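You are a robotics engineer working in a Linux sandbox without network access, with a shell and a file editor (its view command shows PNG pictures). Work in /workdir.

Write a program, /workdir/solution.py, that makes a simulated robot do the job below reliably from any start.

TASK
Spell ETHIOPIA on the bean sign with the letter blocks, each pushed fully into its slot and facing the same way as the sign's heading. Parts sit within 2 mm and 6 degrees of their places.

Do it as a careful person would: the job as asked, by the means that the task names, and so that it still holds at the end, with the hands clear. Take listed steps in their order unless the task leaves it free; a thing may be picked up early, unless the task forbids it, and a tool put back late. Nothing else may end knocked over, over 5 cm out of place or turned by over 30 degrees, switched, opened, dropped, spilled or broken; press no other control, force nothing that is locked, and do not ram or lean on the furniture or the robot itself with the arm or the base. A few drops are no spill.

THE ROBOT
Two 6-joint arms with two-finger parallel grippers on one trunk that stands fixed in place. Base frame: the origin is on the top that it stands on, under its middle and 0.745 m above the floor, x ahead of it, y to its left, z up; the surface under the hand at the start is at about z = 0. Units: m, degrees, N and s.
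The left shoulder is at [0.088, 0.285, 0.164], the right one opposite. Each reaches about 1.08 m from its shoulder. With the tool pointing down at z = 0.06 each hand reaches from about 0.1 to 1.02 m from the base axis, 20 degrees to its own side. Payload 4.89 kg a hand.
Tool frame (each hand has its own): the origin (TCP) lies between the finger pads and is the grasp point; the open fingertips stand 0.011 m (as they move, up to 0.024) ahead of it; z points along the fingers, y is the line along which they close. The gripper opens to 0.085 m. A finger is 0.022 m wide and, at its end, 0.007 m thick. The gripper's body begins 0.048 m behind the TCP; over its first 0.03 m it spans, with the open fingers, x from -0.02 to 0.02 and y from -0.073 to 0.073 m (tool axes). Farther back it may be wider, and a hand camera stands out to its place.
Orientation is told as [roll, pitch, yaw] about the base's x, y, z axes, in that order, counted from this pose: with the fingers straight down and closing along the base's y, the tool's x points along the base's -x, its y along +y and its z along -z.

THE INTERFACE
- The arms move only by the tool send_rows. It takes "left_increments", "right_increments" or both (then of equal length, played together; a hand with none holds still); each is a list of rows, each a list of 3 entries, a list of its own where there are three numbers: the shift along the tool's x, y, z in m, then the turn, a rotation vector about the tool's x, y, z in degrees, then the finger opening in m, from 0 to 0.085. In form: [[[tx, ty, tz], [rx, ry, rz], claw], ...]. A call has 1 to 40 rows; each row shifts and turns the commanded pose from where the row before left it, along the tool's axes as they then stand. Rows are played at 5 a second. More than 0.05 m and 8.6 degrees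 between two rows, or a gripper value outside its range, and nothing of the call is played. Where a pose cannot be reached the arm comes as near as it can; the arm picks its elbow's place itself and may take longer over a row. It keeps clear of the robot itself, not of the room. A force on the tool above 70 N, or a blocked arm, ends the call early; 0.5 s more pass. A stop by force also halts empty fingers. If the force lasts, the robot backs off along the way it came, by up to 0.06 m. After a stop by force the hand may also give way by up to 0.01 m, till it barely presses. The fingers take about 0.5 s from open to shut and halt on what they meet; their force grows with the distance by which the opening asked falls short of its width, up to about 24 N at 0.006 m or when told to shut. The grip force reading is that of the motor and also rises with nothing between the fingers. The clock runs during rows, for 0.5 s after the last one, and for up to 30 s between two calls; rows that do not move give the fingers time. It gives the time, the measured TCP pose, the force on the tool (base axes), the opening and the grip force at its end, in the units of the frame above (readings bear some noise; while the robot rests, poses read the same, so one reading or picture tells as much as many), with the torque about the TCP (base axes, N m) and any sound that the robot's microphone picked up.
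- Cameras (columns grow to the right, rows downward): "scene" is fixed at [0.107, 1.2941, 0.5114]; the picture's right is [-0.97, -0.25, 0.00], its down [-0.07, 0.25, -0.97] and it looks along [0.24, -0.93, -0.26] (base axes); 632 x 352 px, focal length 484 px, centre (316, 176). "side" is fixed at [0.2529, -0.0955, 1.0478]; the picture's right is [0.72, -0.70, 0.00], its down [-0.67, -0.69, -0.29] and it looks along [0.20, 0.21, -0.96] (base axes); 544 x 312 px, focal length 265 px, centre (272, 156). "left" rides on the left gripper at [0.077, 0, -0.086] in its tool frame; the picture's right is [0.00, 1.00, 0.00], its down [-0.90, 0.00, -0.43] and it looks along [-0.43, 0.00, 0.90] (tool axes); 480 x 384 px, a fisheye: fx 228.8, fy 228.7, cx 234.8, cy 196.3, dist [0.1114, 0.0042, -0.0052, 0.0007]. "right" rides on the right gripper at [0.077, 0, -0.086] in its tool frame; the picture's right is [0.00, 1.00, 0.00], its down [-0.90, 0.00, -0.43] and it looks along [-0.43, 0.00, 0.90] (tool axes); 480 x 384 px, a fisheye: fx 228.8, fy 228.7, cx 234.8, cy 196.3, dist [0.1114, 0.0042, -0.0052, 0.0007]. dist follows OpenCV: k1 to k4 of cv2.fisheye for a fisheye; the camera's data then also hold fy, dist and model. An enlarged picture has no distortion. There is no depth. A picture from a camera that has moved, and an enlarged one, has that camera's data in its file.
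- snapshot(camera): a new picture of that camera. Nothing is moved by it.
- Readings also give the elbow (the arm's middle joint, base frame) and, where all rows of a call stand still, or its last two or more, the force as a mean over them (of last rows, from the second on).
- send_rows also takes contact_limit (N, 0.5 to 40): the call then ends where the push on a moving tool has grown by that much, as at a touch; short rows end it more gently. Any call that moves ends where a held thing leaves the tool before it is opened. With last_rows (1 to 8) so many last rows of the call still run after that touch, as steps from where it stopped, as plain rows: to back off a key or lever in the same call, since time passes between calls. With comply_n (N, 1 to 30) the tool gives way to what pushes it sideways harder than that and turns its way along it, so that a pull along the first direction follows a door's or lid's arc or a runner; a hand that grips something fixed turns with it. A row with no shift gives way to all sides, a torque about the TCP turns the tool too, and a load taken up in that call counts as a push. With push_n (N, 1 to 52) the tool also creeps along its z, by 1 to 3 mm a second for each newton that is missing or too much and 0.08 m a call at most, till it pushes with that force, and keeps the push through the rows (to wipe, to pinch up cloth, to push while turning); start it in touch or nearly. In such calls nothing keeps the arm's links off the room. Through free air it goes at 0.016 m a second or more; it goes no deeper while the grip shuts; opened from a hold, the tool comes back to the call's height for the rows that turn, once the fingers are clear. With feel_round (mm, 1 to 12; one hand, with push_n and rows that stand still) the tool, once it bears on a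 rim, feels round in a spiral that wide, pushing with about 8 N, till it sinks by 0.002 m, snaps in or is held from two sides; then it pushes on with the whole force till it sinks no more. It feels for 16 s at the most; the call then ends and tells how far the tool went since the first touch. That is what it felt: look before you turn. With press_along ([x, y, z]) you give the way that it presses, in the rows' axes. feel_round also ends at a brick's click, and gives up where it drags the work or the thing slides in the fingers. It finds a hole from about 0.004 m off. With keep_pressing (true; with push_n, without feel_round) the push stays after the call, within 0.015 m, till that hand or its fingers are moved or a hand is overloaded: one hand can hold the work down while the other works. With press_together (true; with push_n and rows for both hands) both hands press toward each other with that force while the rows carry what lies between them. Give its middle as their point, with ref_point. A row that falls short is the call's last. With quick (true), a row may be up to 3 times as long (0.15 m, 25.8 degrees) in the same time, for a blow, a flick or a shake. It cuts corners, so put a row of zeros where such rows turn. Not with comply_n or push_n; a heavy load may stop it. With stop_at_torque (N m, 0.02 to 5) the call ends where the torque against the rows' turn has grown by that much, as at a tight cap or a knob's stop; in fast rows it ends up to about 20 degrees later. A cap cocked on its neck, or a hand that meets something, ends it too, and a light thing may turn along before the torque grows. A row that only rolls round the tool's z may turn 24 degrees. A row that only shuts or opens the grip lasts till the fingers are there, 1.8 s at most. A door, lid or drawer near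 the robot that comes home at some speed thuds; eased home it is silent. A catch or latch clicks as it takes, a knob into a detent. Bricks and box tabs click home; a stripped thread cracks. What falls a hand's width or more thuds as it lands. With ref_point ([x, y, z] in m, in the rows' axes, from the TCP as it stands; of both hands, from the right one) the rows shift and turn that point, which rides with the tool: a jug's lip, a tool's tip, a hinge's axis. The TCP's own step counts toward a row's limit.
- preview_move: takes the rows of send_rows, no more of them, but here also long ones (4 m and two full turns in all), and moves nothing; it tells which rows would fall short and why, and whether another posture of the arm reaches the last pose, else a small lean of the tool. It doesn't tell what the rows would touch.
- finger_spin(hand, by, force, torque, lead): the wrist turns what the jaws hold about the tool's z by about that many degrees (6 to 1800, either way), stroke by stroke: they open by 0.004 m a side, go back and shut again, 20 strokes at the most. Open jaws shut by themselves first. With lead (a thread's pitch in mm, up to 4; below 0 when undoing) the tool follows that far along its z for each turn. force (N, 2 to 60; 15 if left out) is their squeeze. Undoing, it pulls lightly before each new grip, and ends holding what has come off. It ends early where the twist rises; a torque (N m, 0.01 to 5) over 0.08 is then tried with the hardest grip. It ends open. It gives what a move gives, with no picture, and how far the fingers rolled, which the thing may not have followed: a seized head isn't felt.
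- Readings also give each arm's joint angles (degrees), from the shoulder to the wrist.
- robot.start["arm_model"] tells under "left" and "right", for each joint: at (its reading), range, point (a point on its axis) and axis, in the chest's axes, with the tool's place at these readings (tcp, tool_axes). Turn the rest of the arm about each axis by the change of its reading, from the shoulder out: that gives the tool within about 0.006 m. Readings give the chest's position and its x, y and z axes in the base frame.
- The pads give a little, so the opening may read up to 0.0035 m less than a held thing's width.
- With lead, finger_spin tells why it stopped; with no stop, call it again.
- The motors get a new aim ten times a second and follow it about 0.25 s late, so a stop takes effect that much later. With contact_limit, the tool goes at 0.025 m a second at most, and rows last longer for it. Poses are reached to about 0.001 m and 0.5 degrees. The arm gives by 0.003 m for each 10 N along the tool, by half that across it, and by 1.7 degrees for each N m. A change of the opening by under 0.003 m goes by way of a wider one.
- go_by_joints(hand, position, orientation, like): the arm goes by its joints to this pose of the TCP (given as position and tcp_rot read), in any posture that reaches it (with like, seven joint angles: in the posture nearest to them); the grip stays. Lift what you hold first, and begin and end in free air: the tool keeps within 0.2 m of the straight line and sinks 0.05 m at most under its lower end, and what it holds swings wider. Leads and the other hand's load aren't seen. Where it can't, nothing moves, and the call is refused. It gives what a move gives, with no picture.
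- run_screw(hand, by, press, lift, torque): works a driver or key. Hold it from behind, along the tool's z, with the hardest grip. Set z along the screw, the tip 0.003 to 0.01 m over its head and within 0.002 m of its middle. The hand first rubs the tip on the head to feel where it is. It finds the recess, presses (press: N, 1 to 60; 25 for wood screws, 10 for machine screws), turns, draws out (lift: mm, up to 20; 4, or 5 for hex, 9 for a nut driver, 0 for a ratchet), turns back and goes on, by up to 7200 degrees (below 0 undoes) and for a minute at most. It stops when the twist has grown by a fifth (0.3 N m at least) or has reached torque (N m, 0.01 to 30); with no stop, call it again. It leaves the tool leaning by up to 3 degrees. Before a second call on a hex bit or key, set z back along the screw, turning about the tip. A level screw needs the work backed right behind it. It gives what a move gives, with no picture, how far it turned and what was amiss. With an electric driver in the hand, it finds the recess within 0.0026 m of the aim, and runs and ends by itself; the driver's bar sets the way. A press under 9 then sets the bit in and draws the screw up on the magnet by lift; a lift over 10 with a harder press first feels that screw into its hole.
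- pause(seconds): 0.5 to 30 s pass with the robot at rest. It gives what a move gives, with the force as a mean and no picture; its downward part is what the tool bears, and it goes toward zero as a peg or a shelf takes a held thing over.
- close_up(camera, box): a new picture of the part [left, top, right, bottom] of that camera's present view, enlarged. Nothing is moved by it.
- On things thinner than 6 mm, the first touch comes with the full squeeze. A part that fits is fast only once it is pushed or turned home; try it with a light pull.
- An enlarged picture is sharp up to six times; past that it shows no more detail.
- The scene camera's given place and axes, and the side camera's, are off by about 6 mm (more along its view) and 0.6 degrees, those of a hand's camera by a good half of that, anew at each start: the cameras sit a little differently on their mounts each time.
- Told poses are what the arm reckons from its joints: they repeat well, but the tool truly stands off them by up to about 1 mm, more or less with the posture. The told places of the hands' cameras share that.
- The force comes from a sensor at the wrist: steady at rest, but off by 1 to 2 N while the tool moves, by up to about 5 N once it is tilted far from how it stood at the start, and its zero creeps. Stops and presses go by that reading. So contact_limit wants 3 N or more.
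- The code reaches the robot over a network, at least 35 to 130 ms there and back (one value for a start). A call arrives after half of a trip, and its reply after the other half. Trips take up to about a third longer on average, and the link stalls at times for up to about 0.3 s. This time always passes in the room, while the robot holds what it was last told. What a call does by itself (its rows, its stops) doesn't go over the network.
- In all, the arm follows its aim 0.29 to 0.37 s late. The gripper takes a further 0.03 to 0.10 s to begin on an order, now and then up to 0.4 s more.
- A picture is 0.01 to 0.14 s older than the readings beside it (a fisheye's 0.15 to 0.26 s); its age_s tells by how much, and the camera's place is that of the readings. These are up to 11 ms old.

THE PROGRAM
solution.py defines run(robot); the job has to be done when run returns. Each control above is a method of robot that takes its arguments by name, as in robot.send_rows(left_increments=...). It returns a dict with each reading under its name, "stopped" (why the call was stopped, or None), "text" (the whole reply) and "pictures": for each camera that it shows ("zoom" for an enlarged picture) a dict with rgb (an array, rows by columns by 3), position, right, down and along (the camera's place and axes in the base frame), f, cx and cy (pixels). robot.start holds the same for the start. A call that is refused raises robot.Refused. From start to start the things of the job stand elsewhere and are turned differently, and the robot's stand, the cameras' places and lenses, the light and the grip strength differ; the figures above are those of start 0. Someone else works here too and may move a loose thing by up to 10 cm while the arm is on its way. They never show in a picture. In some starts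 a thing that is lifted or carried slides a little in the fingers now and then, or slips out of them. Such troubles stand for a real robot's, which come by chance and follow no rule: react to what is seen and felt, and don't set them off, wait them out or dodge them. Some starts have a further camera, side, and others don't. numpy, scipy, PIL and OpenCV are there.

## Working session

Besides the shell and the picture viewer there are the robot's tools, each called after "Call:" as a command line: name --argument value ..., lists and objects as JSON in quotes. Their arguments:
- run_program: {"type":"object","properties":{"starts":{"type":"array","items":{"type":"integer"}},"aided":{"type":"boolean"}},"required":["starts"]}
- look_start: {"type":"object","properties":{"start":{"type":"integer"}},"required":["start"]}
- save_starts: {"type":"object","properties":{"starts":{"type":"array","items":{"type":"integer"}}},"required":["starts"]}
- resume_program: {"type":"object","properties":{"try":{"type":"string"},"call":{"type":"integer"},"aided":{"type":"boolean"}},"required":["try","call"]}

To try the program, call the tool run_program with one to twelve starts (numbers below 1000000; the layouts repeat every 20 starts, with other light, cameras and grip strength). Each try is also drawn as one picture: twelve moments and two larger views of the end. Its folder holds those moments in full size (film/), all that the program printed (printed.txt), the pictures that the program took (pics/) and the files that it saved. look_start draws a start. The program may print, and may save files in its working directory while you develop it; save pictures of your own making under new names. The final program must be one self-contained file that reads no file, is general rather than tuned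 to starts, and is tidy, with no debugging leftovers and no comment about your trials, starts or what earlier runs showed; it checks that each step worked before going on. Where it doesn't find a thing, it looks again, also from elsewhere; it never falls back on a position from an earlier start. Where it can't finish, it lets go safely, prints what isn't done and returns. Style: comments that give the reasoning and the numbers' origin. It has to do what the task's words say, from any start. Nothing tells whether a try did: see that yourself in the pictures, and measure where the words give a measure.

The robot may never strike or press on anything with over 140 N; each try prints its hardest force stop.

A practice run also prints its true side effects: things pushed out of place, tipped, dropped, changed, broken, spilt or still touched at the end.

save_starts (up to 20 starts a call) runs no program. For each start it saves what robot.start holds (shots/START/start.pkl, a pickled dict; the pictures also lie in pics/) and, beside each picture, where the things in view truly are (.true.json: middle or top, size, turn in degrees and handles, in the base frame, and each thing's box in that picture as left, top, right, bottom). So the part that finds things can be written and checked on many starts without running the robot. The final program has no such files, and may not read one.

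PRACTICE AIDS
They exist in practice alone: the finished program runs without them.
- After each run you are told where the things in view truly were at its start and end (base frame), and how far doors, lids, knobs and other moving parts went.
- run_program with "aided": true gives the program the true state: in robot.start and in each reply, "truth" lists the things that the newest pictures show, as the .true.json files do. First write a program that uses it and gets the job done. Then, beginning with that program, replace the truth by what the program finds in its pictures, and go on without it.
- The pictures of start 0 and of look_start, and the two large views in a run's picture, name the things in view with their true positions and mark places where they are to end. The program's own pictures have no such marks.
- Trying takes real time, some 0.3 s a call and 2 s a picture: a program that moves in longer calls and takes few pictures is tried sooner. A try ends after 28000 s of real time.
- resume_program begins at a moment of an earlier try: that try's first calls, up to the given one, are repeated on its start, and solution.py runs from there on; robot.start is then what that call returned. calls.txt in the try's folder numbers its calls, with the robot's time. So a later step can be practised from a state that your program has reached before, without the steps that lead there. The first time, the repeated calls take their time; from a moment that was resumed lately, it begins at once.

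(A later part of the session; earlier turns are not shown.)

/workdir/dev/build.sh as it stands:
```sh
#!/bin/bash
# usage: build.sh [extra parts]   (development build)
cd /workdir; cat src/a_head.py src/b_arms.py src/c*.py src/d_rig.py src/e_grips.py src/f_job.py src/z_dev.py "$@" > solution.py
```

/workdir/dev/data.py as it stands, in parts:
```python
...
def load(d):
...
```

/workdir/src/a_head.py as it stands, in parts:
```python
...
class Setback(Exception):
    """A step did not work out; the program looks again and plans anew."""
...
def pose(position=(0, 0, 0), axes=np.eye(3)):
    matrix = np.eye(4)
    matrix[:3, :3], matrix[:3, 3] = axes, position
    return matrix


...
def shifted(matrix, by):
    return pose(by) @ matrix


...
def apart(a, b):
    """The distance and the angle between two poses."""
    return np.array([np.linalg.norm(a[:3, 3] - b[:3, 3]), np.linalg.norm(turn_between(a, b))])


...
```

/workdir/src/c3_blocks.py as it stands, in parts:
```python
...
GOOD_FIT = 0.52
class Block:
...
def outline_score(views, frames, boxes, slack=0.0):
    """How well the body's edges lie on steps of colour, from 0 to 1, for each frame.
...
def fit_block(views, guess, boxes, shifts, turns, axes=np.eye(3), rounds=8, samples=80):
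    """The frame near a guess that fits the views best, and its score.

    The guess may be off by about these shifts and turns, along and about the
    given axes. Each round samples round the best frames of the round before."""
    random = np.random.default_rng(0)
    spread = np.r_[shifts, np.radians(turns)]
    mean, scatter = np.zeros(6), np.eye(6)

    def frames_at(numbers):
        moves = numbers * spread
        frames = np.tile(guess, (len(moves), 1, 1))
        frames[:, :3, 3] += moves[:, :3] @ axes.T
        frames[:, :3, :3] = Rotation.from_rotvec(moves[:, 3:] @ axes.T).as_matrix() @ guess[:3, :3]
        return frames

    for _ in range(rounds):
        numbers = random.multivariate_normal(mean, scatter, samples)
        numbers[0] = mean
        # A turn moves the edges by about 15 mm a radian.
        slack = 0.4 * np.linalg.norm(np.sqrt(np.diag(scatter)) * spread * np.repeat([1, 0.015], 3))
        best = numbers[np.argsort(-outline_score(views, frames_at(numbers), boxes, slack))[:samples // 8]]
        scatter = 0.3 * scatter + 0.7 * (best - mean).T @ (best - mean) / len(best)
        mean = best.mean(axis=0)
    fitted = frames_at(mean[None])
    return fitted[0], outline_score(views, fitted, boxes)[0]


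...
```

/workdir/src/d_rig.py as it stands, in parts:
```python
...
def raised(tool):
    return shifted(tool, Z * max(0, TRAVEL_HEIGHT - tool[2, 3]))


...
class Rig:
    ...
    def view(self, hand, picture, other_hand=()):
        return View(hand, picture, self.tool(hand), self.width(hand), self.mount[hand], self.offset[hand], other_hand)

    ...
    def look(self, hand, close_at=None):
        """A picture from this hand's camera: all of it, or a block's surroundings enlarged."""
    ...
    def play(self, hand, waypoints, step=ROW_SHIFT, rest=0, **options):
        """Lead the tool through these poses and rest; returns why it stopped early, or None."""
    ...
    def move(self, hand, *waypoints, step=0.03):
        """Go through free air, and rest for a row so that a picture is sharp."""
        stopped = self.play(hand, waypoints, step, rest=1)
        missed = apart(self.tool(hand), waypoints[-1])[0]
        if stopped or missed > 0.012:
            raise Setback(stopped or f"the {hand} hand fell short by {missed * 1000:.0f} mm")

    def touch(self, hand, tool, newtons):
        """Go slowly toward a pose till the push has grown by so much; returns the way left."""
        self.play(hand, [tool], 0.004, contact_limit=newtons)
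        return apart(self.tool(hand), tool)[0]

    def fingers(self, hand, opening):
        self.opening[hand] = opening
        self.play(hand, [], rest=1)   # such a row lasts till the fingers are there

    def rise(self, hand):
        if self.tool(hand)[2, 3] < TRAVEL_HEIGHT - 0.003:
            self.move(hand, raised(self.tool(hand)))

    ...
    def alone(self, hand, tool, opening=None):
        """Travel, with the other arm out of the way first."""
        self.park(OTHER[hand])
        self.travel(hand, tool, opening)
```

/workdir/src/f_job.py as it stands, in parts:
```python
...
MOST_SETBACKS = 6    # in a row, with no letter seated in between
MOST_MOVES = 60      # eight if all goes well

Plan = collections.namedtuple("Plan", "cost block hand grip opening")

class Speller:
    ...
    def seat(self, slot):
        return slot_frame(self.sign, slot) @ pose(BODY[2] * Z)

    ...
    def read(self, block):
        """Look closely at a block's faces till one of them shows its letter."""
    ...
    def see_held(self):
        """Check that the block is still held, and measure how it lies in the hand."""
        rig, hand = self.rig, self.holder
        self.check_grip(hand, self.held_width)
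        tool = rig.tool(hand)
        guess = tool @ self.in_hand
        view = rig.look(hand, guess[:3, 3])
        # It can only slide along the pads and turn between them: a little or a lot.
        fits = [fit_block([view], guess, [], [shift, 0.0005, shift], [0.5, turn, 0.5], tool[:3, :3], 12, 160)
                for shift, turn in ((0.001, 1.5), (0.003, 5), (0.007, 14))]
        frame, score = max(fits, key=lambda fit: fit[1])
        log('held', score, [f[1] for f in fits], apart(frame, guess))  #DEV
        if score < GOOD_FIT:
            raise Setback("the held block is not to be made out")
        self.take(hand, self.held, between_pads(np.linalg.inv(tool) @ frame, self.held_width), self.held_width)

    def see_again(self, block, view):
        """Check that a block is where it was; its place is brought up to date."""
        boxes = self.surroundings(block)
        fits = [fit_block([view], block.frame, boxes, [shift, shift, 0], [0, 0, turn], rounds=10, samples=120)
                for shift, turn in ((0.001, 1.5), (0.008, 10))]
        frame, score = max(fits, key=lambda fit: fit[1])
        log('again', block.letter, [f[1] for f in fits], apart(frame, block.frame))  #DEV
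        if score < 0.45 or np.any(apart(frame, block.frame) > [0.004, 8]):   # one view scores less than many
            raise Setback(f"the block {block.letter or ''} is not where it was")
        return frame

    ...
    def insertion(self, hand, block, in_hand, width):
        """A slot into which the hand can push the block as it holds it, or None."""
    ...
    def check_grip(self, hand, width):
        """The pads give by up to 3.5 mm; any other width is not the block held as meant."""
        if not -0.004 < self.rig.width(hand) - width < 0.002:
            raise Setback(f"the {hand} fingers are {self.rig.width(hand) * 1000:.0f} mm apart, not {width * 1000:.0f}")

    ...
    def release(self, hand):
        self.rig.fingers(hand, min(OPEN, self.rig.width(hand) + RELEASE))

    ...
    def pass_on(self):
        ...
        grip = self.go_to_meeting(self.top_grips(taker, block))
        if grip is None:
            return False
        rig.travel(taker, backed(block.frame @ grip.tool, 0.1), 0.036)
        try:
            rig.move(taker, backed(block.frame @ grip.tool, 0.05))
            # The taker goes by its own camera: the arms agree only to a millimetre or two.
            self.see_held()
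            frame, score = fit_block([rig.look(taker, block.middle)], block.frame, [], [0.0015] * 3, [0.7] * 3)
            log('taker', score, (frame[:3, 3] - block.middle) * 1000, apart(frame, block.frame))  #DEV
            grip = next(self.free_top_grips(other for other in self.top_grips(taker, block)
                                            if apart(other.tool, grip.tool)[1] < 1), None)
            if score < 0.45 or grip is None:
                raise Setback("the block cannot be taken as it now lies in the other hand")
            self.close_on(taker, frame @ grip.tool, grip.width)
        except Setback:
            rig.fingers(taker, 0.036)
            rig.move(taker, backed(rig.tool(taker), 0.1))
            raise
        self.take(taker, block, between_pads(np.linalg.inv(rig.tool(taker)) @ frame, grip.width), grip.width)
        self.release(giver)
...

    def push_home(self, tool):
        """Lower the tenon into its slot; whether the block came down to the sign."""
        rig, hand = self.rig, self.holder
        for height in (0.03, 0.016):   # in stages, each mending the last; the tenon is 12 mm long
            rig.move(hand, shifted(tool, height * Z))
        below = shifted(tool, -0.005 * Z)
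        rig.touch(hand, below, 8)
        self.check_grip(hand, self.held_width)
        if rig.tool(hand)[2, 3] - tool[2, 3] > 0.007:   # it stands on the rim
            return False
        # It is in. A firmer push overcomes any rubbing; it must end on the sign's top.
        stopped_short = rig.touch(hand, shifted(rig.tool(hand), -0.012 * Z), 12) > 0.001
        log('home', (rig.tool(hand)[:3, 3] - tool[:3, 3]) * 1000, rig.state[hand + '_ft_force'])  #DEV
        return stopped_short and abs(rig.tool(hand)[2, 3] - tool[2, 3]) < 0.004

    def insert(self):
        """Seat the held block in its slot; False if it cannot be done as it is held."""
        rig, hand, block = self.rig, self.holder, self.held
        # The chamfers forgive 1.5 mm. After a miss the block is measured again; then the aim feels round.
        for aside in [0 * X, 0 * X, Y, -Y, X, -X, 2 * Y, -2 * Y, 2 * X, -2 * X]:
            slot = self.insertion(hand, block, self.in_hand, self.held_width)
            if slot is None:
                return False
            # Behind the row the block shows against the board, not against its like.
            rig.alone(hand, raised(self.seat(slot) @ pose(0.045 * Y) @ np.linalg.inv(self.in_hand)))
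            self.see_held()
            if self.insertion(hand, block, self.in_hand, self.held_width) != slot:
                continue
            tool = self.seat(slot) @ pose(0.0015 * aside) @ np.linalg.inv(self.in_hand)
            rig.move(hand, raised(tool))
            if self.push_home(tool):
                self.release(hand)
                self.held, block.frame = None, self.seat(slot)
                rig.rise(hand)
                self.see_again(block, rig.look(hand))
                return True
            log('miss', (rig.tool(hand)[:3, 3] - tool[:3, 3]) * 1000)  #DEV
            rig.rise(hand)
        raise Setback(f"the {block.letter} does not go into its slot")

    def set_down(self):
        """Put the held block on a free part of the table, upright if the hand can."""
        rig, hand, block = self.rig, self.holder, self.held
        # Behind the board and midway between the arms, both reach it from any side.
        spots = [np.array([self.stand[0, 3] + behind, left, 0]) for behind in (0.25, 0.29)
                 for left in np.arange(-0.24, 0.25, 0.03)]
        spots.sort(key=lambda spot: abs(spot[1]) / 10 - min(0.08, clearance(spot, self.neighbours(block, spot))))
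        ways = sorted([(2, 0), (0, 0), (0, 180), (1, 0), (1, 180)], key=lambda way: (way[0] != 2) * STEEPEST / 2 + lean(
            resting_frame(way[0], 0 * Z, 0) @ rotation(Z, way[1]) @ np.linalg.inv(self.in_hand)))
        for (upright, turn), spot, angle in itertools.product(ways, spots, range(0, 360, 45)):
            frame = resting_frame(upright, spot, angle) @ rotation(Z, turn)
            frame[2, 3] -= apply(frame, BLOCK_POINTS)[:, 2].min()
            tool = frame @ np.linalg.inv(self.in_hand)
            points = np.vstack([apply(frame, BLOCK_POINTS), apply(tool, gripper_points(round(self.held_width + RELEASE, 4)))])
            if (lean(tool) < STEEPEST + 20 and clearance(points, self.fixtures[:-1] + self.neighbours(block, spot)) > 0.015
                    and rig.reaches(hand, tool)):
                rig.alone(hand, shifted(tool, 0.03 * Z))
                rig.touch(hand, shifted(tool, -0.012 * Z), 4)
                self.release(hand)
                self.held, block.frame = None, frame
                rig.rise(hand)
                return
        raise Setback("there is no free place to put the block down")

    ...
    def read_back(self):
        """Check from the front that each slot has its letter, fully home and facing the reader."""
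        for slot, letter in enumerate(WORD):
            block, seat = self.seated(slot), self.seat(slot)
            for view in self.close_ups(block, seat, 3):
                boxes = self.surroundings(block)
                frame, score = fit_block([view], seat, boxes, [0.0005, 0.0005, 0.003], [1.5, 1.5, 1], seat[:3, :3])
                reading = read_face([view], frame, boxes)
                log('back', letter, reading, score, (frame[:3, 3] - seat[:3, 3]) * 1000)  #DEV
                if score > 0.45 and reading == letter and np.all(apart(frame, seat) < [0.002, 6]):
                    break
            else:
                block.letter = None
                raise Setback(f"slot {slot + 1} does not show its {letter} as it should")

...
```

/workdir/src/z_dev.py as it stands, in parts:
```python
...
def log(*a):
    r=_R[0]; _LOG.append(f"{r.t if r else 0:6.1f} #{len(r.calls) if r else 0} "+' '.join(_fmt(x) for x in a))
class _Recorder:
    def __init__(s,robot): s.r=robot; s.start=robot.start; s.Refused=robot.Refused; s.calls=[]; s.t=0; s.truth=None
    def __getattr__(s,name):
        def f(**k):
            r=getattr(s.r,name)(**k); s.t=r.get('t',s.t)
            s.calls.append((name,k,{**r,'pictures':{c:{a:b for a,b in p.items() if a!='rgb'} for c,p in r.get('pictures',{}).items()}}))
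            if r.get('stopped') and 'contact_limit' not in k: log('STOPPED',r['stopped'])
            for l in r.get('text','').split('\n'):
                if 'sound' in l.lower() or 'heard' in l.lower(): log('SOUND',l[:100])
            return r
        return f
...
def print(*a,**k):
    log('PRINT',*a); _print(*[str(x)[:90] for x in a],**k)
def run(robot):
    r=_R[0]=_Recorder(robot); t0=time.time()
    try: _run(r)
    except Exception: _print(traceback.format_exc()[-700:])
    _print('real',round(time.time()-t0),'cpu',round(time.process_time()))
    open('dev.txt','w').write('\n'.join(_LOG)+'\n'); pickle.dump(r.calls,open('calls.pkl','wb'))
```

```bash
cd /workdir && dev/build.sh && cat > dev/t_slide.py <<'E'
import sys,pickle,numpy as np
from scipy.spatial.transform import Rotation as R
c=pickle.load(open(sys.argv[1]+'/calls.pkl','rb'))
last={}
prev={}
for i,(n,k,r) in enumerate(c):
    if n!='send_rows': continue
    for h in ('left','right'):
        w=r[h+'_gripper_width']; p=np.array(r[h+'_position'])
        if not (0.012<w<0.018 or 0.033<w<0.0365) or r[h+'_grasp_force']<5: prev.pop(h,None); continue
        T=R.from_euler('xyz',r[h+'_tcp_rot'],degrees=True).as_matrix()@np.diag([-1,1,-1.])
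        b=min((t for t in r['truth'] if 'letter' in t['name']),key=lambda t:np.linalg.norm(t['centre']-p))
        loc=T.T@(b['centre']-p)*1000
        if np.linalg.norm(loc)>80: continue
        if h in prev and np.linalg.norm(loc-prev[h])>2.2: print(i+1,h,b['name'],prev[h].round(1),'->',loc.round(1),b['tilt'],'contact_limit' in k, r['stopped'] and r['stopped'][:60], r[h+'_grasp_force'])
        prev[h]=loc
E
python3 dev/t_slide.py runs/008_start21; echo; python3 dev/t_slide.py runs/008_start0; grep -v "held 0\|miss" runs/008_start21/dev.txt | cut -c1-150 | head -90
```

```text
95 left letter p block [-3.2  0.  35. ] -> [-3.   0.  37.2] 1 False None 36.2
254 right letter a block [-0.7 -0.7 35.4] -> [-0.8 -0.2 37.7] 1 False None 36.5
258 right letter a block [-0.4 -0.1 37.1] -> [-0.5  0.7 40.2] 1 False None 37.3
348 left letter h block [-2.8  0.7 35.4] -> [-1.5 -0.  40.6] 1 False None 36.6

  68.6 #36 PLAN I left 0.00 0 0.0160 0.0300 0.00
  72.3 #39 again I [0.67 0.67] [0.0007 0.88]
 129.1 #86 home [0.73 -1.06 0.05] [-0.50 -2.60 -0.20]
 131.7 #89 again I [0.66 0.66] [0.0009 0.13]
 131.7 #89 PLAN P left 0.00 0 0.0160 0.0300 0.00
 136.8 #91 again P [0.61 0.61] [0.0006 0.29]
 145.5 #97 STOPPED stopped in row 9 (left hand): the held thing left the tool; the commanded pose is now the measured one
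 145.5 #97 SOUND heard: thud
 145.5 #97 PRINT Looking again: stopped in row 9 (left hand): the held thing left the tool; the commanded pose is now the measured one
 191.9 #127 PLAN T right 0.00 0 0.0160 0.0300 0.00
 203.8 #129 again T [0.57 0.57] [0.0007 1.62]
 220.4 #141 home [0.73 0.70 0.31] [0.00 0.10 1.70]
 223.1 #144 again T [0.64 0.64] [0.0006 0.09]
 223.1 #144 PLAN A right 0.00 0 0.0160 0.0300 0.00
 225.9 #146 again A [0.50 0.50] [0.0012 0.10]
 232.3 #151 PRINT Looking again: the held block is not to be made out
 288.0 #184 PLAN E left 0.00 0 0.0160 0.0300 0.00
 298.6 #186 again E [0.64 0.64] [0.0015 0.59]
 322.8 #205 home [0.58 -0.20 -0.71] [-0.50 -0.30 0.50]
 325.4 #208 again E [0.65 0.65] [0.0005 0.0256]
 325.4 #208 PLAN A left 0.00 0 0.0160 0.0300 0.00
 329.3 #210 again A [0.52 0.52] [0.0012 0.42]
 335.7 #215 PRINT Looking again: the held block is not to be made out
 388.9 #248 PLAN A right 0.00 0 0.0160 0.0300 0.00
 399.8 #250 again A [0.54 0.54] [0.0010 1.03]
 441.7 #283 home [0.92 0.0279 -0.24] [1.60 -0.50 1.40]
 444.3 #286 again A [0.64 0.64] [0.0008 0.10]
 444.3 #286 PLAN O right 0.0000 0 0.0160 0.0300 0.0000
 451.4 #288 again O [0.60 0.60] [0.0008 0.69]
 457.7 #293 PRINT Looking again: the held block is not to be made out
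 513.5 #326 PLAN H left 0.00 0 0.0160 0.0300 0.00
 527.0 #328 again H [0.48 0.48] [0.0010 1.11]
 586.2 #375 home [0.85 -0.67 -0.26] [-0.90 -0.80 0.10]
 588.9 #378 again H [0.59 0.64] [0.0012 5.19]
 588.9 #378 PLAN O left 0.0000 0 0.0160 0.0300 0.0000
 592.8 #380 again O [0.51 0.51] [0.0005 1.90]
 599.2 #385 PRINT Looking again: the held block is not to be made out
 652.3 #418 PLAN O right 0.00 0 0.0160 0.0300 0.00
 663.4 #420 again O [0.55 0.55] [0.0006 0.65]
 669.9 #425 PRINT Looking again: the held block is not to be made out
 722.6 #458 PLAN O left 0.00 0 0.0160 0.0300 0.00
 733.8 #460 again O [0.51 0.51] [0.0003 0.68]
 740.2 #465 PRINT Looking again: the held block is not to be made out
 792.8 #498 PLAN O right 0.00 0 0.0160 0.0300 0.00
 803.8 #500 again O [0.56 0.56] [0.0008 0.73]
 820.9 #512 home [0.47 0.67 0.60] [0.30 0.30 1.10]
 823.5 #515 again O [0.60 0.60] [0.0005 0.06]
 823.5 #515 PLAN I right 4.22 3 0.0360 0.05 0.0000
 826.9 #517 again I [0.58 0.58] [0.0009 0.08]
 834.1 #522 PRINT Looking again: the held block is not to be made out
 901.0 #556 PLAN I left 4.22 3 0.0360 0.05 0.00
 912.3 #558 again I [0.55 0.55] [0.0010 1.41]
 934.7 #569 taker 0.58 [-1.69 2.80 -2.21] [0.0040 1.04]
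 961.5 #582 home [0.54 -0.25 -1.60] [0.50 0.10 0.60]
 964.1 #585 again I [0.64 0.64] [0.0005 0.09]
 964.1 #585 PLAN None right 10.23 6 0.06 0.07 0.00
 972.6 #587 again None [0.61 0.61] [0.0006 0.38]
 992.7 #596 PLAN None left 6.52 3 0.0360 0.05 0.00
1001.0 #599 again None [0.59 0.59] [0.0010 0.22]
1008.2 #604 PRINT Looking again: the held block is not to be made out
1061.9 #637 PLAN None left 6.52 3 0.0360 0.05 0.00
1077.7 #640 again None [0.52 0.52] [0.0005 0.44]
1084.9 #645 PRINT Looking again: the held block is not to be made out
1137.7 #678 PLAN None left 6.52 3 0.0360 0.05 0.00
1153.4 #681 again None [0.51 0.51] [0.0006 0.0035]
1160.6 #686 PRINT Looking again: the held block is not to be made out
1213.7 #719 PLAN None left 6.52 3 0.0360 0.05 0.00
1229.3 #722 again None [0.54 0.54] [0.0009 1.01]
1237.2 #726 STOPPED stopped in row 7 (left hand): the held thing left the tool; the commanded pose is now the measured one
1237.2 #726 SOUND heard: thud
1237.2 #726 PRINT Looking again: stopped in row 7 (left hand): the held thing left the tool; the commanded pose is now the measured one
1283.4 #756 PLAN None left 6.52 3 0.0360 0.05 0.00
1299.2 #759 again None [0.50 0.50] [0.0005 0.18]
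1306.4 #764 PRINT Looking again: the held block is not to be made out
1359.4 #797 PLAN None left 6.52 3 0.0360 0.05 0.00
1375.0 #800 again None [0.49 0.50] [0.0006 2.26]
1382.2 #805 PRINT Looking again: the held block is not to be made out
1435.2 #838 PLAN None left 6.52 3 0.0360 0.05 0.0000
1450.5 #841 again None [0.50 0.50] [0.0012 0.39]
1457.7 #846 PRINT Looking again: the held block is not to be made out
1469.2 #851 PRINT Not done: P in slot 6
```

```bash
cd /workdir && python3 - <<'E'
import re
def sub(f,a,b):
    s=open(f).read(); assert s.count(a)==1,(f,a,s.count(a)); open(f,'w').write(s.replace(a,b))
sub('src/c3_blocks.py','''        best = numbers[np.argsort(-outline_score(views, frames_at(numbers), boxes, slack))[:samples // 8]]
''','''        # Where the picture leaves a choice, the frame nearest to the guess wins.
        merit = outline_score(views, frames_at(numbers), boxes, slack) - 0.002 * np.sum(numbers ** 2, axis=1)
        best = numbers[np.argsort(-merit)[:samples // 8]]
''')
sub('src/d_rig.py','''    def fingers(self, hand, opening):''','''    def press_down(self, hand, newtons, **options):
        """Creep straight down till the push is that strong, and keep it for a second."""
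        self.play(hand, [], rest=5, push_n=newtons, press_along=(-self.tool(hand)[2, :3]).tolist(), **options)

    def fingers(self, hand, opening):''')
s=open('src/f_job.py').read()
a=s.index('    def push_home'); b=s.index('    def set_down')
s=s[:a]+'''    def push_home(self, tool):
        """Lower the tenon into its slot; whether the block came down to the sign."""
        rig, hand = self.rig, self.holder

        def above():
            self.check_grip(hand, self.held_width)
            log('above', (rig.tool(hand)[:3, 3] - tool[:3, 3]) * 1000, rig.state['stopped'] and rig.state['stopped'][17:70])  #DEV
            return rig.tool(hand)[2, 3] - tool[2, 3]

        for height in (0.035, 0.02):   # in stages, each mending the last; the tenon is 12 mm long
            rig.move(hand, shifted(tool, height * Z))
        rig.touch(hand, shifted(tool, -0.008 * Z), 6)
        if not -0.007 < above() < 0.02:   # it met nothing, or something other than the sign
            return False
        rig.press_down(hand, PUSH)   # the chamfers guide it in from about 1 mm off
        if above() > 0.005:          # it stands on the rim; the next letter leaves 7 mm to feel round in
            rig.press_down(hand, PUSH, feel_round=5)
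        return -0.008 < above() < 0.005

    def insert(self):
        """Seat the held block in its slot; False if it cannot be done as it is held."""
        rig, hand, block = self.rig, self.holder, self.held
        for _ in range(4):
            slot = self.insertion(hand, block, self.in_hand, self.held_width)
            if slot is None:
                return False
            # Behind the row the block shows against the board, not against its like.
            rig.alone(hand, raised(self.seat(slot) @ pose(0.045 * Y) @ np.linalg.inv(self.in_hand)))
            self.see_held()
            if self.insertion(hand, block, self.in_hand, self.held_width) != slot:
                continue
            tool = self.seat(slot) @ np.linalg.inv(self.in_hand)
            rig.move(hand, raised(tool))
            if self.push_home(tool):
                self.release(hand)
                self.held, block.frame = None, self.seat(slot)
                rig.rise(hand)
                self.see_again(block, rig.look(hand))
                return True
            log('MISS')  #DEV
            rig.rise(hand)
        raise Setback(f"the {block.letter} does not go into its slot")

'''+s[b:]
s=s.replace('MOST_MOVES = 60      # eight if all goes well\n','MOST_MOVES = 60      # eight if all goes well\nPUSH = 10            # newtons, to seat a block: the fit is loose, and more makes it creep in the fingers\n')
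s=s.replace('''        if score < GOOD_FIT:
            raise Setback("the held''','''        keep('held', view, guess, frame, score, self.held_width)  #DEV
        if score < 0.3:
            raise Setback("the held''')
s=s.replace('''        if score < 0.45 or np.any(apart(frame, block.frame) > [0.004, 8]):''','''        keep('again', view, block.frame, frame, score, boxes)  #DEV
        if score < 0.4 or np.any(apart(frame, block.frame) > [0.004, 8]):''')
s=s.replace('''            frame, score = fit_block([rig.look(taker, block.middle)], block.frame, [], [0.0015] * 3, [0.7] * 3)
''','''            view = rig.look(taker, block.middle)
            frame, score = fit_block([view], block.frame, [], [0.002] * 3, [1] * 3, rounds=12, samples=160)
            keep('taker', view, block.frame, frame, score, None)  #DEV
''').replace("if score < 0.45 or grip is None:","if score < 0.35 or grip is None:")
s=s.replace('''                log('back', letter''','''                keep('back', view, seat, frame, score, boxes)  #DEV
                log('back', letter''')
open('src/f_job.py','w').write(s)
s=open('src/z_dev.py').read()
s=s.replace('''class _Recorder:''','''_KEPT=[]; _CAP=[5,1000]
class _Abort(Exception): pass
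def keep(tag,view,guess,frame,score,extra):
    r=_R[0]; pic={k:v for k,v in view.picture.items() if k!='rgb'}
    _KEPT.append(dict(tag=tag,call=len(r.calls),hand=view.hand,pic=pic,png=cv2.imencode('.png',view.picture['rgb'])[1],tool=view.tool,mount=view.mount,offset=view.offset,
        fingers=view.fingers,blockers=view.blockers,guess=guess,frame=frame,score=score,extra=extra,truth=r.calls[-1][2].get('truth')))
class _Recorder:''')
s=s.replace("            r=getattr(s.r,name)(**k);","            if s.t>_CAP[1] or sum('Looking again' in l for l in _LOG)>=_CAP[0]: raise _Abort()\n            r=getattr(s.r,name)(**k);")
s=s.replace("if r.get('stopped') and 'contact_limit' not in k:","if r.get('stopped') and 'contact_limit' not in k and 'push_n' not in k:")
s=s.replace("    except Exception:","    except _Abort: _print('DEV CAP')\n    except Exception:")
s=s.replace("pickle.dump(r.calls,open('calls.pkl','wb'))","pickle.dump(r.calls,open('calls.pkl','wb')); pickle.dump(_KEPT,open('kept.pkl','wb'))")
open('src/z_dev.py','w').write(s)
E
dev/build.sh && python3 -c "import solution"
```

```text
(no output)
```

Call:
run_program --starts '[0,21,2,23,4,25,38,39]' --aided true

```text
start 0: the program ran to its end; ended at 611 s after 365 calls; force stops 0; side effects: none; picture: runs/010_start0/film.png
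truly, at the start (base frame, m): letter e block middle [0.517, -0.028, 0.018], turned 50.0 degrees; letter t block middle [0.514, 0.076, 0.018], turned -25.0 degrees; letter h block middle [0.504, 0.26, 0.008], turned -75.0 degrees; letter i block middle [0.348, 0.128, 0.041], turned 161.0 degrees; letter o block middle [0.347, 0.174, 0.041], turned 112.0 degrees; letter p block middle [0.359, 0.307, 0.041], turned 140.0 degrees; letter i block middle [0.515, -0.098, 0.008], turned 101.0 degrees; letter a block middle [0.522, 0.154, 0.008], turned 77.0 degrees; letter c block middle [0.405, -0.136, 0.045], turned -90.0 degrees; letter l block middle [0.405, -0.228, 0.045], turned -90.0 degrees; letter n block middle [0.405, 0.048, 0.045], turned -90.0 degrees; letter k block middle [0.405, 0.186, 0.045], turned -90.0 degrees
truly, at the end (base frame, m): letter e block middle [0.276, 0.175, 0.074], turned -90.0 degrees; letter t block middle [0.276, 0.133, 0.074], turned -90.0 degrees; letter h block middle [0.276, 0.089, 0.074], turned -90.0 degrees; letter i block middle [0.276, 0.046, 0.074], turned -90.0 degrees; letter o block middle [0.276, 0.004, 0.074], turned -91.0 degrees; letter p block middle [0.276, -0.04, 0.074], turned -90.0 degrees; letter i block middle [0.276, -0.082, 0.074], turned -90.0 degrees; letter a block middle [0.276, -0.125, 0.074], turned -90.0 degrees
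Looking again: the block cannot be taken as it now lies in the other hand
ETHIOPIA is spelt and has been read back from the sign.
real 826 cpu 37

start 21: the program ran to its end; ended at 330 s after 202 calls; force stops 0; side effects: none; picture: runs/010_start21/film.png
truly, at the start (base frame, m): letter e block middle [0.444, -0.076, 0.041], turned -116.0 degrees; letter t block middle [0.473, 0.068, 0.029], turned -11.0 degrees; letter h block middle [0.408, 0.322, 0.029], turned 50.0 degrees; letter i block middle [0.349, -0.182, 0.041], turned -63.0 degrees; letter o block middle [0.49, -0.196, 0.029], turned 127.0 degrees; letter p block middle [0.343, 0.192, 0.041], turned 48.0 degrees; letter i block middle [0.496, -0.236, 0.008], turned -67.0 degrees; letter a block middle [0.496, 0.213, 0.029], turned -99.0 degrees; letter l block middle [0.405, -0.278, 0.045], turned -90.0 degrees; letter k block middle [0.405, 0.136, 0.045], turned -90.0 degrees; letter c block middle [0.405, -0.186, 0.045], turned -90.0 degrees; letter n block middle [0.405, -0.002, 0.045], turned -90.0 degrees; green parts board middle [0.335, -0.025, 0.014], turned -90.0 degrees
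truly, at the end (base frame, m): letter e block middle [0.275, 0.125, 0.074], turned -90.0 degrees; letter t block middle [0.275, 0.082, 0.074], turned -90.0 degrees; letter h block middle [0.337, 0.144, 0.03], turned -126.0 degrees; letter i block middle [0.275, -0.004, 0.074], turned -90.0 degrees; letter o block middle [0.275, -0.046, 0.074], turned -90.0 degrees; letter p block middle [0.275, -0.089, 0.074], turned -90.0 degrees; letter i block middle [0.495, -0.062, 0.008], turned -1.0 degrees; letter a block middle [0.275, -0.176, 0.074], turned -90.0 degrees; letter n block middle [0.405, -0.002, 0.045], turned -90.0 degrees; letter k block middle [0.405, 0.136, 0.045], turned -90.0 degrees; letter c block middle [0.405, -0.186, 0.045], turned -90.0 degrees; green parts board middle [0.335, -0.025, 0.014], turned -90.0 degrees; bean sign middle [0.275, -0.025, 0.035], turned -90.0 degrees; letter l block middle [0.405, -0.278, 0.045], turned -90.0 degrees
Looking again: stopped in row 20 (left hand): the held thing left the tool; the commanded pose is now the
Looking again: stopped in row 1 (left hand): the held thing left the tool; the commanded pose is now the 
Looking again: there is no free way for the left arm
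Looking again: there is no free way for the left arm
Looking again: there is no free way for the left arm
Looking again: there is no free way for the left arm
Looking again: there is no free way for the left arm
Looking again: there is no free way for the left arm
The hands could not be drawn back: there is no free way for the right arm
Not done: H in slot 3, I in slot 7
real 432 cpu 30

start 2: the program ran to its end; ended at 477 s after 280 calls; force stops 0; side effects: none; picture: runs/010_start2/film.png
truly, at the start (base frame, m): letter e block middle [0.407, 0.247, 0.041], turned -52.0 degrees; letter t block middle [0.391, 0.068, 0.041], turned -88.0 degrees; letter h block middle [0.398, -0.109, 0.041], turned -65.0 degrees; letter i block middle [0.405, 0.178, 0.041], turned 45.0 degrees; letter o block middle [0.306, 0.147, 0.041], turned 3.0 degrees; letter p block middle [0.303, 0.009, 0.041], turned 36.0 degrees; letter i block middle [0.382, -0.248, 0.008], turned -135.0 degrees; letter a block middle [0.338, 0.395, 0.029], turned -99.0 degrees; letter l block middle [0.355, -0.178, 0.045], turned -90.0 degrees; letter c block middle [0.355, -0.086, 0.045], turned -90.0 degrees; letter k block middle [0.355, 0.236, 0.045], turned -90.0 degrees; letter n block middle [0.355, 0.098, 0.045], turned -90.0 degrees
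truly, at the end (base frame, m): letter e block middle [0.222, 0.225, 0.074], turned -90.0 degrees; letter t block middle [0.223, 0.182, 0.074], turned -90.0 degrees; letter h block middle [0.223, 0.139, 0.074], turned -90.0 degrees; letter i block middle [0.223, 0.096, 0.074], turned -90.0 degrees; letter o block middle [0.224, 0.053, 0.074], turned -90.0 degrees; letter p block middle [0.223, 0.01, 0.074], turned -90.0 degrees; letter i block middle [0.224, -0.033, 0.074], turned -89.0 degrees; letter a block middle [0.224, -0.076, 0.074], turned -90.0 degrees
Looking again: the left fingers are 0 mm apart, not 36
ETHIOPIA is spelt and has been read back from the sign.
real 632 cpu 32

start 23: the program ran to its end; ended at 513 s after 315 calls; force stops 0; side effects: none; picture: runs/010_start23/film.png
truly, at the start (base frame, m): letter e block middle [0.395, -0.175, 0.008], turned 84.0 degrees; letter t block middle [0.264, -0.139, 0.041], turned -109.0 degrees; letter h block middle [0.404, -0.036, 0.029], turned 91.0 degrees; letter i block middle [0.424, 0.249, 0.018], turned -62.0 degrees; letter o block middle [0.401, 0.054, 0.029], turned -158.0 degrees; letter p block middle [0.267, 0.357, 0.041], turned 16.0 degrees; letter i block middle [0.35, -0.094, 0.041], turned 33.0 degrees; letter a block middle [0.274, 0.193, 0.041], turned -98.0 degrees; letter l block middle [0.305, -0.178, 0.045], turned -90.0 degrees; letter k block middle [0.305, 0.236, 0.045], turned -90.0 degrees; letter n block middle [0.305, 0.098, 0.045], turned -90.0 degrees; letter c block middle [0.305, -0.086, 0.045], turned -90.0 degrees
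truly, at the end (base frame, m): letter e block middle [0.175, 0.225, 0.074], turned -90.0 degrees; letter t block middle [0.175, 0.182, 0.074], turned -90.0 degrees; letter h block middle [0.175, 0.139, 0.074], turned -91.0 degrees; letter i block middle [0.174, -0.033, 0.074], turned -90.0 degrees; letter o block middle [0.175, 0.053, 0.074], turned -90.0 degrees; letter p block middle [0.174, 0.01, 0.074], turned -90.0 degrees; letter i block middle [0.175, 0.096, 0.074], turned -90.0 degrees; letter a block middle [0.174, -0.076, 0.074], turned -90.0 degrees
Looking again: stopped in row 29 (right hand): the arm was blocked (forearm on something outside); the co
ETHIOPIA is spelt and has been read back from the sign.
real 693 cpu 34

start 4: the program ran to its end; ended at 375 s after 204 calls; force stops 0; side effects: none; picture: runs/010_start4/film.png
truly, at the start (base frame, m): letter e block middle [0.264, 0.211, 0.041], turned 32.0 degrees; letter t block middle [0.353, -0.168, 0.041], turned -85.0 degrees; letter h block middle [0.388, 0.194, 0.008], turned 167.0 degrees; letter i block middle [0.425, -0.078, 0.018], turned -172.0 degrees; letter o block middle [0.271, 0.282, 0.041], turned -70.0 degrees; letter p block middle [0.275, 0.419, 0.008], turned -161.0 degrees; letter i block middle [0.251, 0.057, 0.041], turned 105.0 degrees; letter a block middle [0.369, 0.377, 0.029], turned -8.0 degrees; letter n block middle [0.305, 0.098, 0.045], turned -90.0 degrees; letter c block middle [0.305, -0.086, 0.045], turned -90.0 degrees; letter l block middle [0.305, -0.178, 0.045], turned -90.0 degrees; green parts board middle [0.235, 0.075, 0.014], turned -90.0 degrees; letter k block middle [0.305, 0.236, 0.045], turned -90.0 degrees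; bean sign middle [0.175, 0.075, 0.035], turned -90.0 degrees
truly, at the end (base frame, m): letter e block middle [0.175, 0.225, 0.074], turned -91.0 degrees; letter t block middle [0.356, -0.251, 0.029], turned 100.0 degrees; letter h block middle [0.388, 0.194, 0.008], turned 167.0 degrees; letter i block middle [0.174, -0.037, 0.079], turned -90.0 degrees; letter o block middle [0.174, 0.053, 0.074], turned -90.0 degrees; letter p block middle [0.275, 0.419, 0.008], turned -161.0 degrees; letter i block middle [0.174, 0.096, 0.074], turned -90.0 degrees; letter a block middle [0.174, -0.084, 0.079], turned -90.0 degrees; letter l block middle [0.305, -0.178, 0.045], turned -90.0 degrees; letter c block middle [0.305, -0.086, 0.045], turned -90.0 degrees; bean sign middle [0.174, 0.075, 0.035], turned -90.0 degrees; green parts board middle [0.235, 0.075, 0.014], turned -90.0 degrees; letter n block middle [0.305, 0.098, 0.045], turned -90.0 degrees
Looking again: the left fingers are 0 mm apart, not 16
Looking again: the block I is not where it was
Looking again: stopped in row 9 (right hand): the arm was blocked (forearm on something outside); the com
Looking again: stopped in row 3 (right hand): the arm was blocked; the commanded pose is now the measured
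Looking again: stopped in row 2 (right hand): the arm was blocked; the commanded pose is now the measured
DEV CAP
real 491 cpu 38

start 25: the program ran to its end; ended at 492 s after 281 calls; force stops 0; side effects: none; picture: runs/010_start25/film.png
truly, at the start (base frame, m): letter e block middle [0.268, 0.226, 0.041], turned -175.0 degrees; letter t block middle [0.259, 0.18, 0.041], turned 103.0 degrees; letter h block middle [0.261, 0.269, 0.041], turned 138.0 degrees; letter i block middle [0.352, -0.068, 0.041], turned -144.0 degrees; letter o block middle [0.39, -0.132, 0.029], turned 131.0 degrees; letter p block middle [0.254, -0.011, 0.041], turned -65.0 degrees; letter i block middle [0.345, 0.045, 0.041], turned 76.0 degrees; letter a block middle [0.38, 0.276, 0.029], turned -106.0 degrees; letter c block middle [0.305, -0.136, 0.045], turned -90.0 degrees; letter l block middle [0.305, -0.228, 0.045], turned -90.0 degrees; letter n block middle [0.305, 0.048, 0.045], turned -90.0 degrees; green parts board middle [0.235, 0.025, 0.014], turned -90.0 degrees; letter k block middle [0.305, 0.186, 0.045], turned -90.0 degrees
truly, at the end (base frame, m): letter e block middle [0.176, 0.175, 0.074], turned -90.0 degrees; letter t block middle [0.176, 0.132, 0.074], turned -90.0 degrees; letter h block middle [0.176, 0.089, 0.074], turned -90.0 degrees; letter i block middle [0.176, 0.046, 0.074], turned -90.0 degrees; letter o block middle [0.175, 0.003, 0.074], turned -90.0 degrees; letter p block middle [0.175, -0.04, 0.074], turned -90.0 degrees; letter i block middle [0.175, -0.083, 0.074], turned -90.0 degrees; letter a block middle [0.176, -0.126, 0.074], turned -90.0 degrees
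Looking again: there is no free way for the left arm
Looking again: stopped in row 4 (right hand): the arm was blocked (forearm on something outside); the com
ETHIOPIA is spelt and has been read back from the sign.
real 649 cpu 46

start 38: the program ran to its end; ended at 554 s after 298 calls; force stops 0; side effects: none; picture: runs/010_start38/film.png
truly, at the start (base frame, m): letter e block middle [0.282, 0.354, 0.041], turned 77.0 degrees; letter t block middle [0.291, -0.14, 0.041], turned -162.0 degrees; letter h block middle [0.408, 0.073, 0.041], turned -47.0 degrees; letter i block middle [0.308, 0.303, 0.041], turned 140.0 degrees; letter o block middle [0.31, 0.177, 0.041], turned 64.0 degrees; letter p block middle [0.389, 0.3, 0.041], turned 100.0 degrees; letter i block middle [0.308, -0.07, 0.041], turned -83.0 degrees; letter a block middle [0.441, 0.281, 0.029], turned 115.0 degrees; letter c block middle [0.355, -0.086, 0.045], turned -90.0 degrees; letter n block middle [0.355, 0.098, 0.045], turned -90.0 degrees; letter l block middle [0.355, -0.178, 0.045], turned -90.0 degrees; letter k block middle [0.355, 0.236, 0.045], turned -90.0 degrees; green parts board middle [0.285, 0.075, 0.014], turned -90.0 degrees; bean sign middle [0.225, 0.075, 0.035], turned -90.0 degrees
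truly, at the end (base frame, m): letter e block middle [0.225, 0.225, 0.074], turned -90.0 degrees; letter t block middle [0.225, 0.182, 0.074], turned -90.0 degrees; letter h block middle [0.226, 0.139, 0.074], turned -90.0 degrees; letter i block middle [0.226, 0.096, 0.074], turned -90.0 degrees; letter o block middle [0.226, 0.053, 0.074], turned -90.0 degrees; letter p block middle [0.225, 0.01, 0.074], turned -90.0 degrees; letter i block middle [0.226, -0.033, 0.074], turned -90.0 degrees; letter a block middle [0.226, -0.076, 0.074], turned -90.0 degrees
Looking again: the O does not go into its slot
ETHIOPIA is spelt and has been read back from the sign.
real 739 cpu 33

start 39: the program ran to its end; ended at 631 s after 383 calls; force stops 0; side effects: none; picture: runs/010_start39/film.png
truly, at the start (base frame, m): letter e block middle [0.525, 0.306, 0.008], turned 68.0 degrees; letter t block middle [0.517, 0.405, 0.008], turned 127.0 degrees; letter h block middle [0.408, 0.451, 0.029], turned 118.0 degrees; letter i block middle [0.473, 0.109, 0.029], turned -168.0 degrees; letter o block middle [0.454, 0.266, 0.041], turned -162.0 degrees; letter p block middle [0.346, 0.302, 0.041], turned 63.0 degrees; letter i block middle [0.509, -0.043, 0.008], turned 83.0 degrees; letter a block middle [0.474, 0.449, 0.029], turned -85.0 degrees; letter n block middle [0.405, 0.148, 0.045], turned -90.0 degrees; letter c block middle [0.405, -0.036, 0.045], turned -90.0 degrees; bean sign middle [0.275, 0.125, 0.035], turned -90.0 degrees; green parts board middle [0.335, 0.125, 0.014], turned -90.0 degrees; letter l block middle [0.405, -0.128, 0.045], turned -90.0 degrees; letter k block middle [0.405, 0.286, 0.045], turned -90.0 degrees
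truly, at the end (base frame, m): letter e block middle [0.275, 0.276, 0.074], turned -90.0 degrees; letter t block middle [0.275, 0.233, 0.074], turned -90.0 degrees; letter h block middle [0.275, 0.19, 0.074], turned -90.0 degrees; letter i block middle [0.275, 0.146, 0.074], turned -90.0 degrees; letter o block middle [0.275, 0.104, 0.074], turned -90.0 degrees; letter p block middle [0.275, 0.06, 0.074], turned -90.0 degrees; letter i block middle [0.275, 0.018, 0.074], turned -90.0 degrees; letter a block middle [0.275, -0.025, 0.074], turned -90.0 degrees; bean sign middle [0.275, 0.125, 0.035], turned -90.0 degrees; letter c block middle [0.405, -0.036, 0.045], turned -90.0 degrees; letter l block middle [0.405, -0.128, 0.045], turned -90.0 degrees; green parts board middle [0.335, 0.125, 0.014], turned -90.0 degrees; letter n block middle [0.405, 0.148, 0.045], turned -90.0 degrees; letter k block middle [0.405, 0.286, 0.045], turned -90.0 degrees
Looking again: the block  is not where it was
Looking again: stopped in row 8 (right hand): the arm was blocked; the commanded pose is now the measured
Looking again: the right fingers are 21 mm apart, not 16
Looking again: stopped in row 24 (left hand): the held thing left the tool; the commanded pose is now the
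The hands could not be drawn back: stopped in row 2 (right hand): the arm was blocked (forearm on something outside); the com
ETHIOPIA is spelt and has been read back from the sign.
real 836 cpu 54
```

```bash
cd /workdir && cat src/b_arms.py; for s in 23 4 25 39; do echo == $s; grep -n -B3 "blocked" runs/010_start$s/dev.txt | grep -v PRINT | cut -c1-140; done
```

```text
# --------------------------------------------------------------------------
# The arms: kinematics and the room that they take
# --------------------------------------------------------------------------

# Lengths and ranges from robot.start["arm_model"], for the right arm; the left
# one is its mirror image. The ranges are narrowed by a few degrees, and the
# fifth joint is kept 20 degrees from the wrist's singular postures.
ARM_FOOT = np.array([0.06, -0.42, 0.164])
UPPER_ARM, FOREARM, WRIST, HAND = 0.425, 0.392, 0.100, 0.242
SHOULDER_ASIDE, ELBOW_ASIDE, WRIST_ASIDE = 0.138, -0.131, 0.127
JOINT_LOW = np.array([-100, -60, 12, -60, 20, -172])
JOINT_HIGH = np.array([110, 105, 160, 268, 160, 172])
MIRROR = {"right": np.array([1, 1, 1]), "left": np.array([1, -1, 1])}

# The idle arm waits with its fingers 0.6 m up, above the other arm's wrist,
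# and with its shoulder turned away from the sign.
PARKED = np.array([20.0, -15.0, 55.0, 40.0, 90.0, 20.0])


def forward(hand, joints):
    """The tool's pose, and the arm's corner points from the foot outward."""
    pan, lift, elbow, bend, tilt, roll = np.radians(joints)
    out = heading(joints[0])
    aside = np.cross(Z, out)

    def leaning(angle):
        return np.sin(angle) * out + np.cos(angle) * Z

    wrist = leaning(lift + elbow - bend + np.pi / 2)
    corners = np.cumsum([ARM_FOOT, SHOULDER_ASIDE * aside, UPPER_ARM * leaning(lift),
                         ELBOW_ASIDE * aside, FOREARM * leaning(lift + elbow),
                         WRIST_ASIDE * aside, WRIST * wrist], axis=0)
    z = np.cos(tilt) * aside - np.sin(tilt) * leaning(lift + elbow - bend)
    x = -np.cos(roll) * wrist - np.sin(roll) * np.cross(z, wrist)
    mirror = MIRROR[hand]
    tool = pose((corners[-1] + HAND * z) * mirror, axes_from(z * mirror, x * mirror))
    return tool, corners * mirror


def inverse(hand, tool):
    """The joints for this pose with the elbow up, or None if out of reach."""
    x, z, position = (tool[:3, column] * MIRROR[hand] for column in (0, 2, 3))
    reach = position - HAND * z - ARM_FOOT
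    offset = (SHOULDER_ASIDE + ELBOW_ASIDE + WRIST_ASIDE) / np.hypot(*reach[:2])
    if offset >= 1:
        return None
    pan = np.arctan2(reach[1], reach[0]) - np.arcsin(offset)
    out = heading(np.degrees(pan))
    pitch = np.arctan2(-z @ out, -z[2])
    wrist = np.cos(pitch) * out - np.sin(pitch) * Z
    far, high = (reach - WRIST * wrist) @ out, (reach - WRIST * wrist)[2]
    cosine = (far ** 2 + high ** 2 - UPPER_ARM ** 2 - FOREARM ** 2) / (2 * UPPER_ARM * FOREARM)
    if abs(cosine) >= 1:
        return None
    elbow = np.arccos(cosine)
    lift = np.arctan2(far, high) - np.arctan2(FOREARM * np.sin(elbow), UPPER_ARM + FOREARM * cosine)
    joints = np.degrees([pan, lift, elbow, lift + elbow - pitch, np.arccos(z @ np.cross(Z, out)),
                         np.arctan2(-x @ np.cross(z, wrist), -x @ wrist)])
    return joints if np.all((JOINT_LOW <= joints) & (joints <= JOINT_HIGH)) else None


def beads(start, end, radius, count):
    """A rod as a string of spheres: rows of x, y, z and radius."""
    return np.column_stack([np.linspace(start, end, count), np.full(count, radius)])


def gap(spheres, others):
    return np.min(cdist(spheres[:, :3], others[:, :3]) - spheres[:, 3:] - others[:, 3])


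# The trunk between the arms (foot, bracket, leaning pole) and the links'
# radii are measured in pictures of the robot.
TRUNK = np.vstack([beads([0, 0, 0.02], [0, 0, 0.06], 0.06, 2),
                   beads([-0.1, 0, 0.115], [0.05, 0, 0.115], 0.035, 5),
                   beads([-0.03, 0, 0.12], [-0.2, 0, 1.0], 0.03, 24)])

# In tool axes: the gripper's body, its knuckles, the fingers and the camera.
HAND_SPHERES = np.vstack([beads([0, 0, -0.27], [0, 0, -0.085], 0.044, 6),
                          beads([0, -0.045, -0.06], [0, 0.045, -0.06], 0.03, 4),
                          beads([0, -0.04, -0.005], [0, 0.04, -0.005], 0.025, 4),
                          beads([0.05, 0, -0.11], [0.085, 0, -0.1], 0.032, 2)])
LOAD_SPHERE = [0, 0, 0.028, 0.038]   # round a held block


def arm_spheres(hand, joints, loaded=False):
    """The spheres of the arm's inner part, forearm, wrist and hand."""
    tool, (foot, shoulder, upper, elbow, wrist1, wrist2, wrist3) = forward(hand, joints)
    inner = np.vstack([beads(foot * [1, 1, 0], foot, 0.07, 4),
                       beads(foot, shoulder + 0.12 * (shoulder - foot), 0.063, 4),
                       beads(shoulder, upper, 0.054, 10),
                       beads(upper + 0.12 * (upper - elbow), elbow, 0.06, 4)])
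    wrist = np.vstack([beads(wrist1 + 0.15 * (wrist1 - wrist2), wrist2, 0.044, 4),
                       beads(wrist2, wrist3, 0.046, 3)])
    own = np.vstack([HAND_SPHERES, LOAD_SPHERE]) if loaded else HAND_SPHERES
    return inner, beads(elbow, wrist1, 0.044, 10), wrist, np.column_stack([apply(tool, own[:, :3]), own[:, 3]])


== 23
82- 408.4 #250 back O None 0.55 [0.0276 0.0038 -0.19]
83- 411.4 #253 back O O 0.63 [-0.24 -0.52 0.36]
84- 414.4 #256 back P P 0.58 [-0.35 -0.58 -0.69]
85: 423.0 #258 STOPPED stopped in row 29 (right hand): the arm was blocked (forearm on something outside); the commanded pose is now the mea
== 4
45- 310.4 #169 above [0.89 6.08 1.96] (left hand): it sank and bears again, or is held from
46- 313.1 #172 again I [0.51 0.57] [0.0118 4.50]
48: 372.7 #202 STOPPED stopped in row 9 (right hand): the arm was blocked (forearm on something outside); the commanded pose is now the meas
50: 373.6 #203 STOPPED stopped in row 3 (right hand): the arm was blocked; the commanded pose is now the measured one
52: 374.6 #204 STOPPED stopped in row 2 (right hand): the arm was blocked; the commanded pose is now the measured one
== 25
68- 385.9 #216 back H H 0.54 [0.15 -0.16 -0.10]
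69- 389.3 #219 back I I 0.61 [-0.0116 -0.38 0.54]
70- 392.1 #222 back O O 0.58 [-0.09 -0.22 0.63]
71: 395.7 #224 STOPPED stopped in row 4 (right hand): the arm was blocked (forearm on something outside); the commanded pose is now the meas
== 39
66- 371.1 #224 above [0.78 -0.31 -1.29] None
67- 374.0 #227 again I [0.60 0.63] [0.0001 4.78]
68- 374.0 #227 PLAN None left 6.52 3 0.0360 0.05 0.00
69: 377.3 #229 STOPPED stopped in row 8 (right hand): the arm was blocked; the commanded pose is now the measured one
--
102- 623.3 #375 back P P 0.54 [0.15 -0.20 0.21]
103- 625.9 #378 back I I 0.59 [0.0044 0.17 0.18]
104- 628.6 #381 back A A 0.53 [0.19 0.25 -0.26]
105: 630.8 #383 STOPPED stopped in row 2 (right hand): the arm was blocked (forearm on something outside); the commanded pose is now the mea
```

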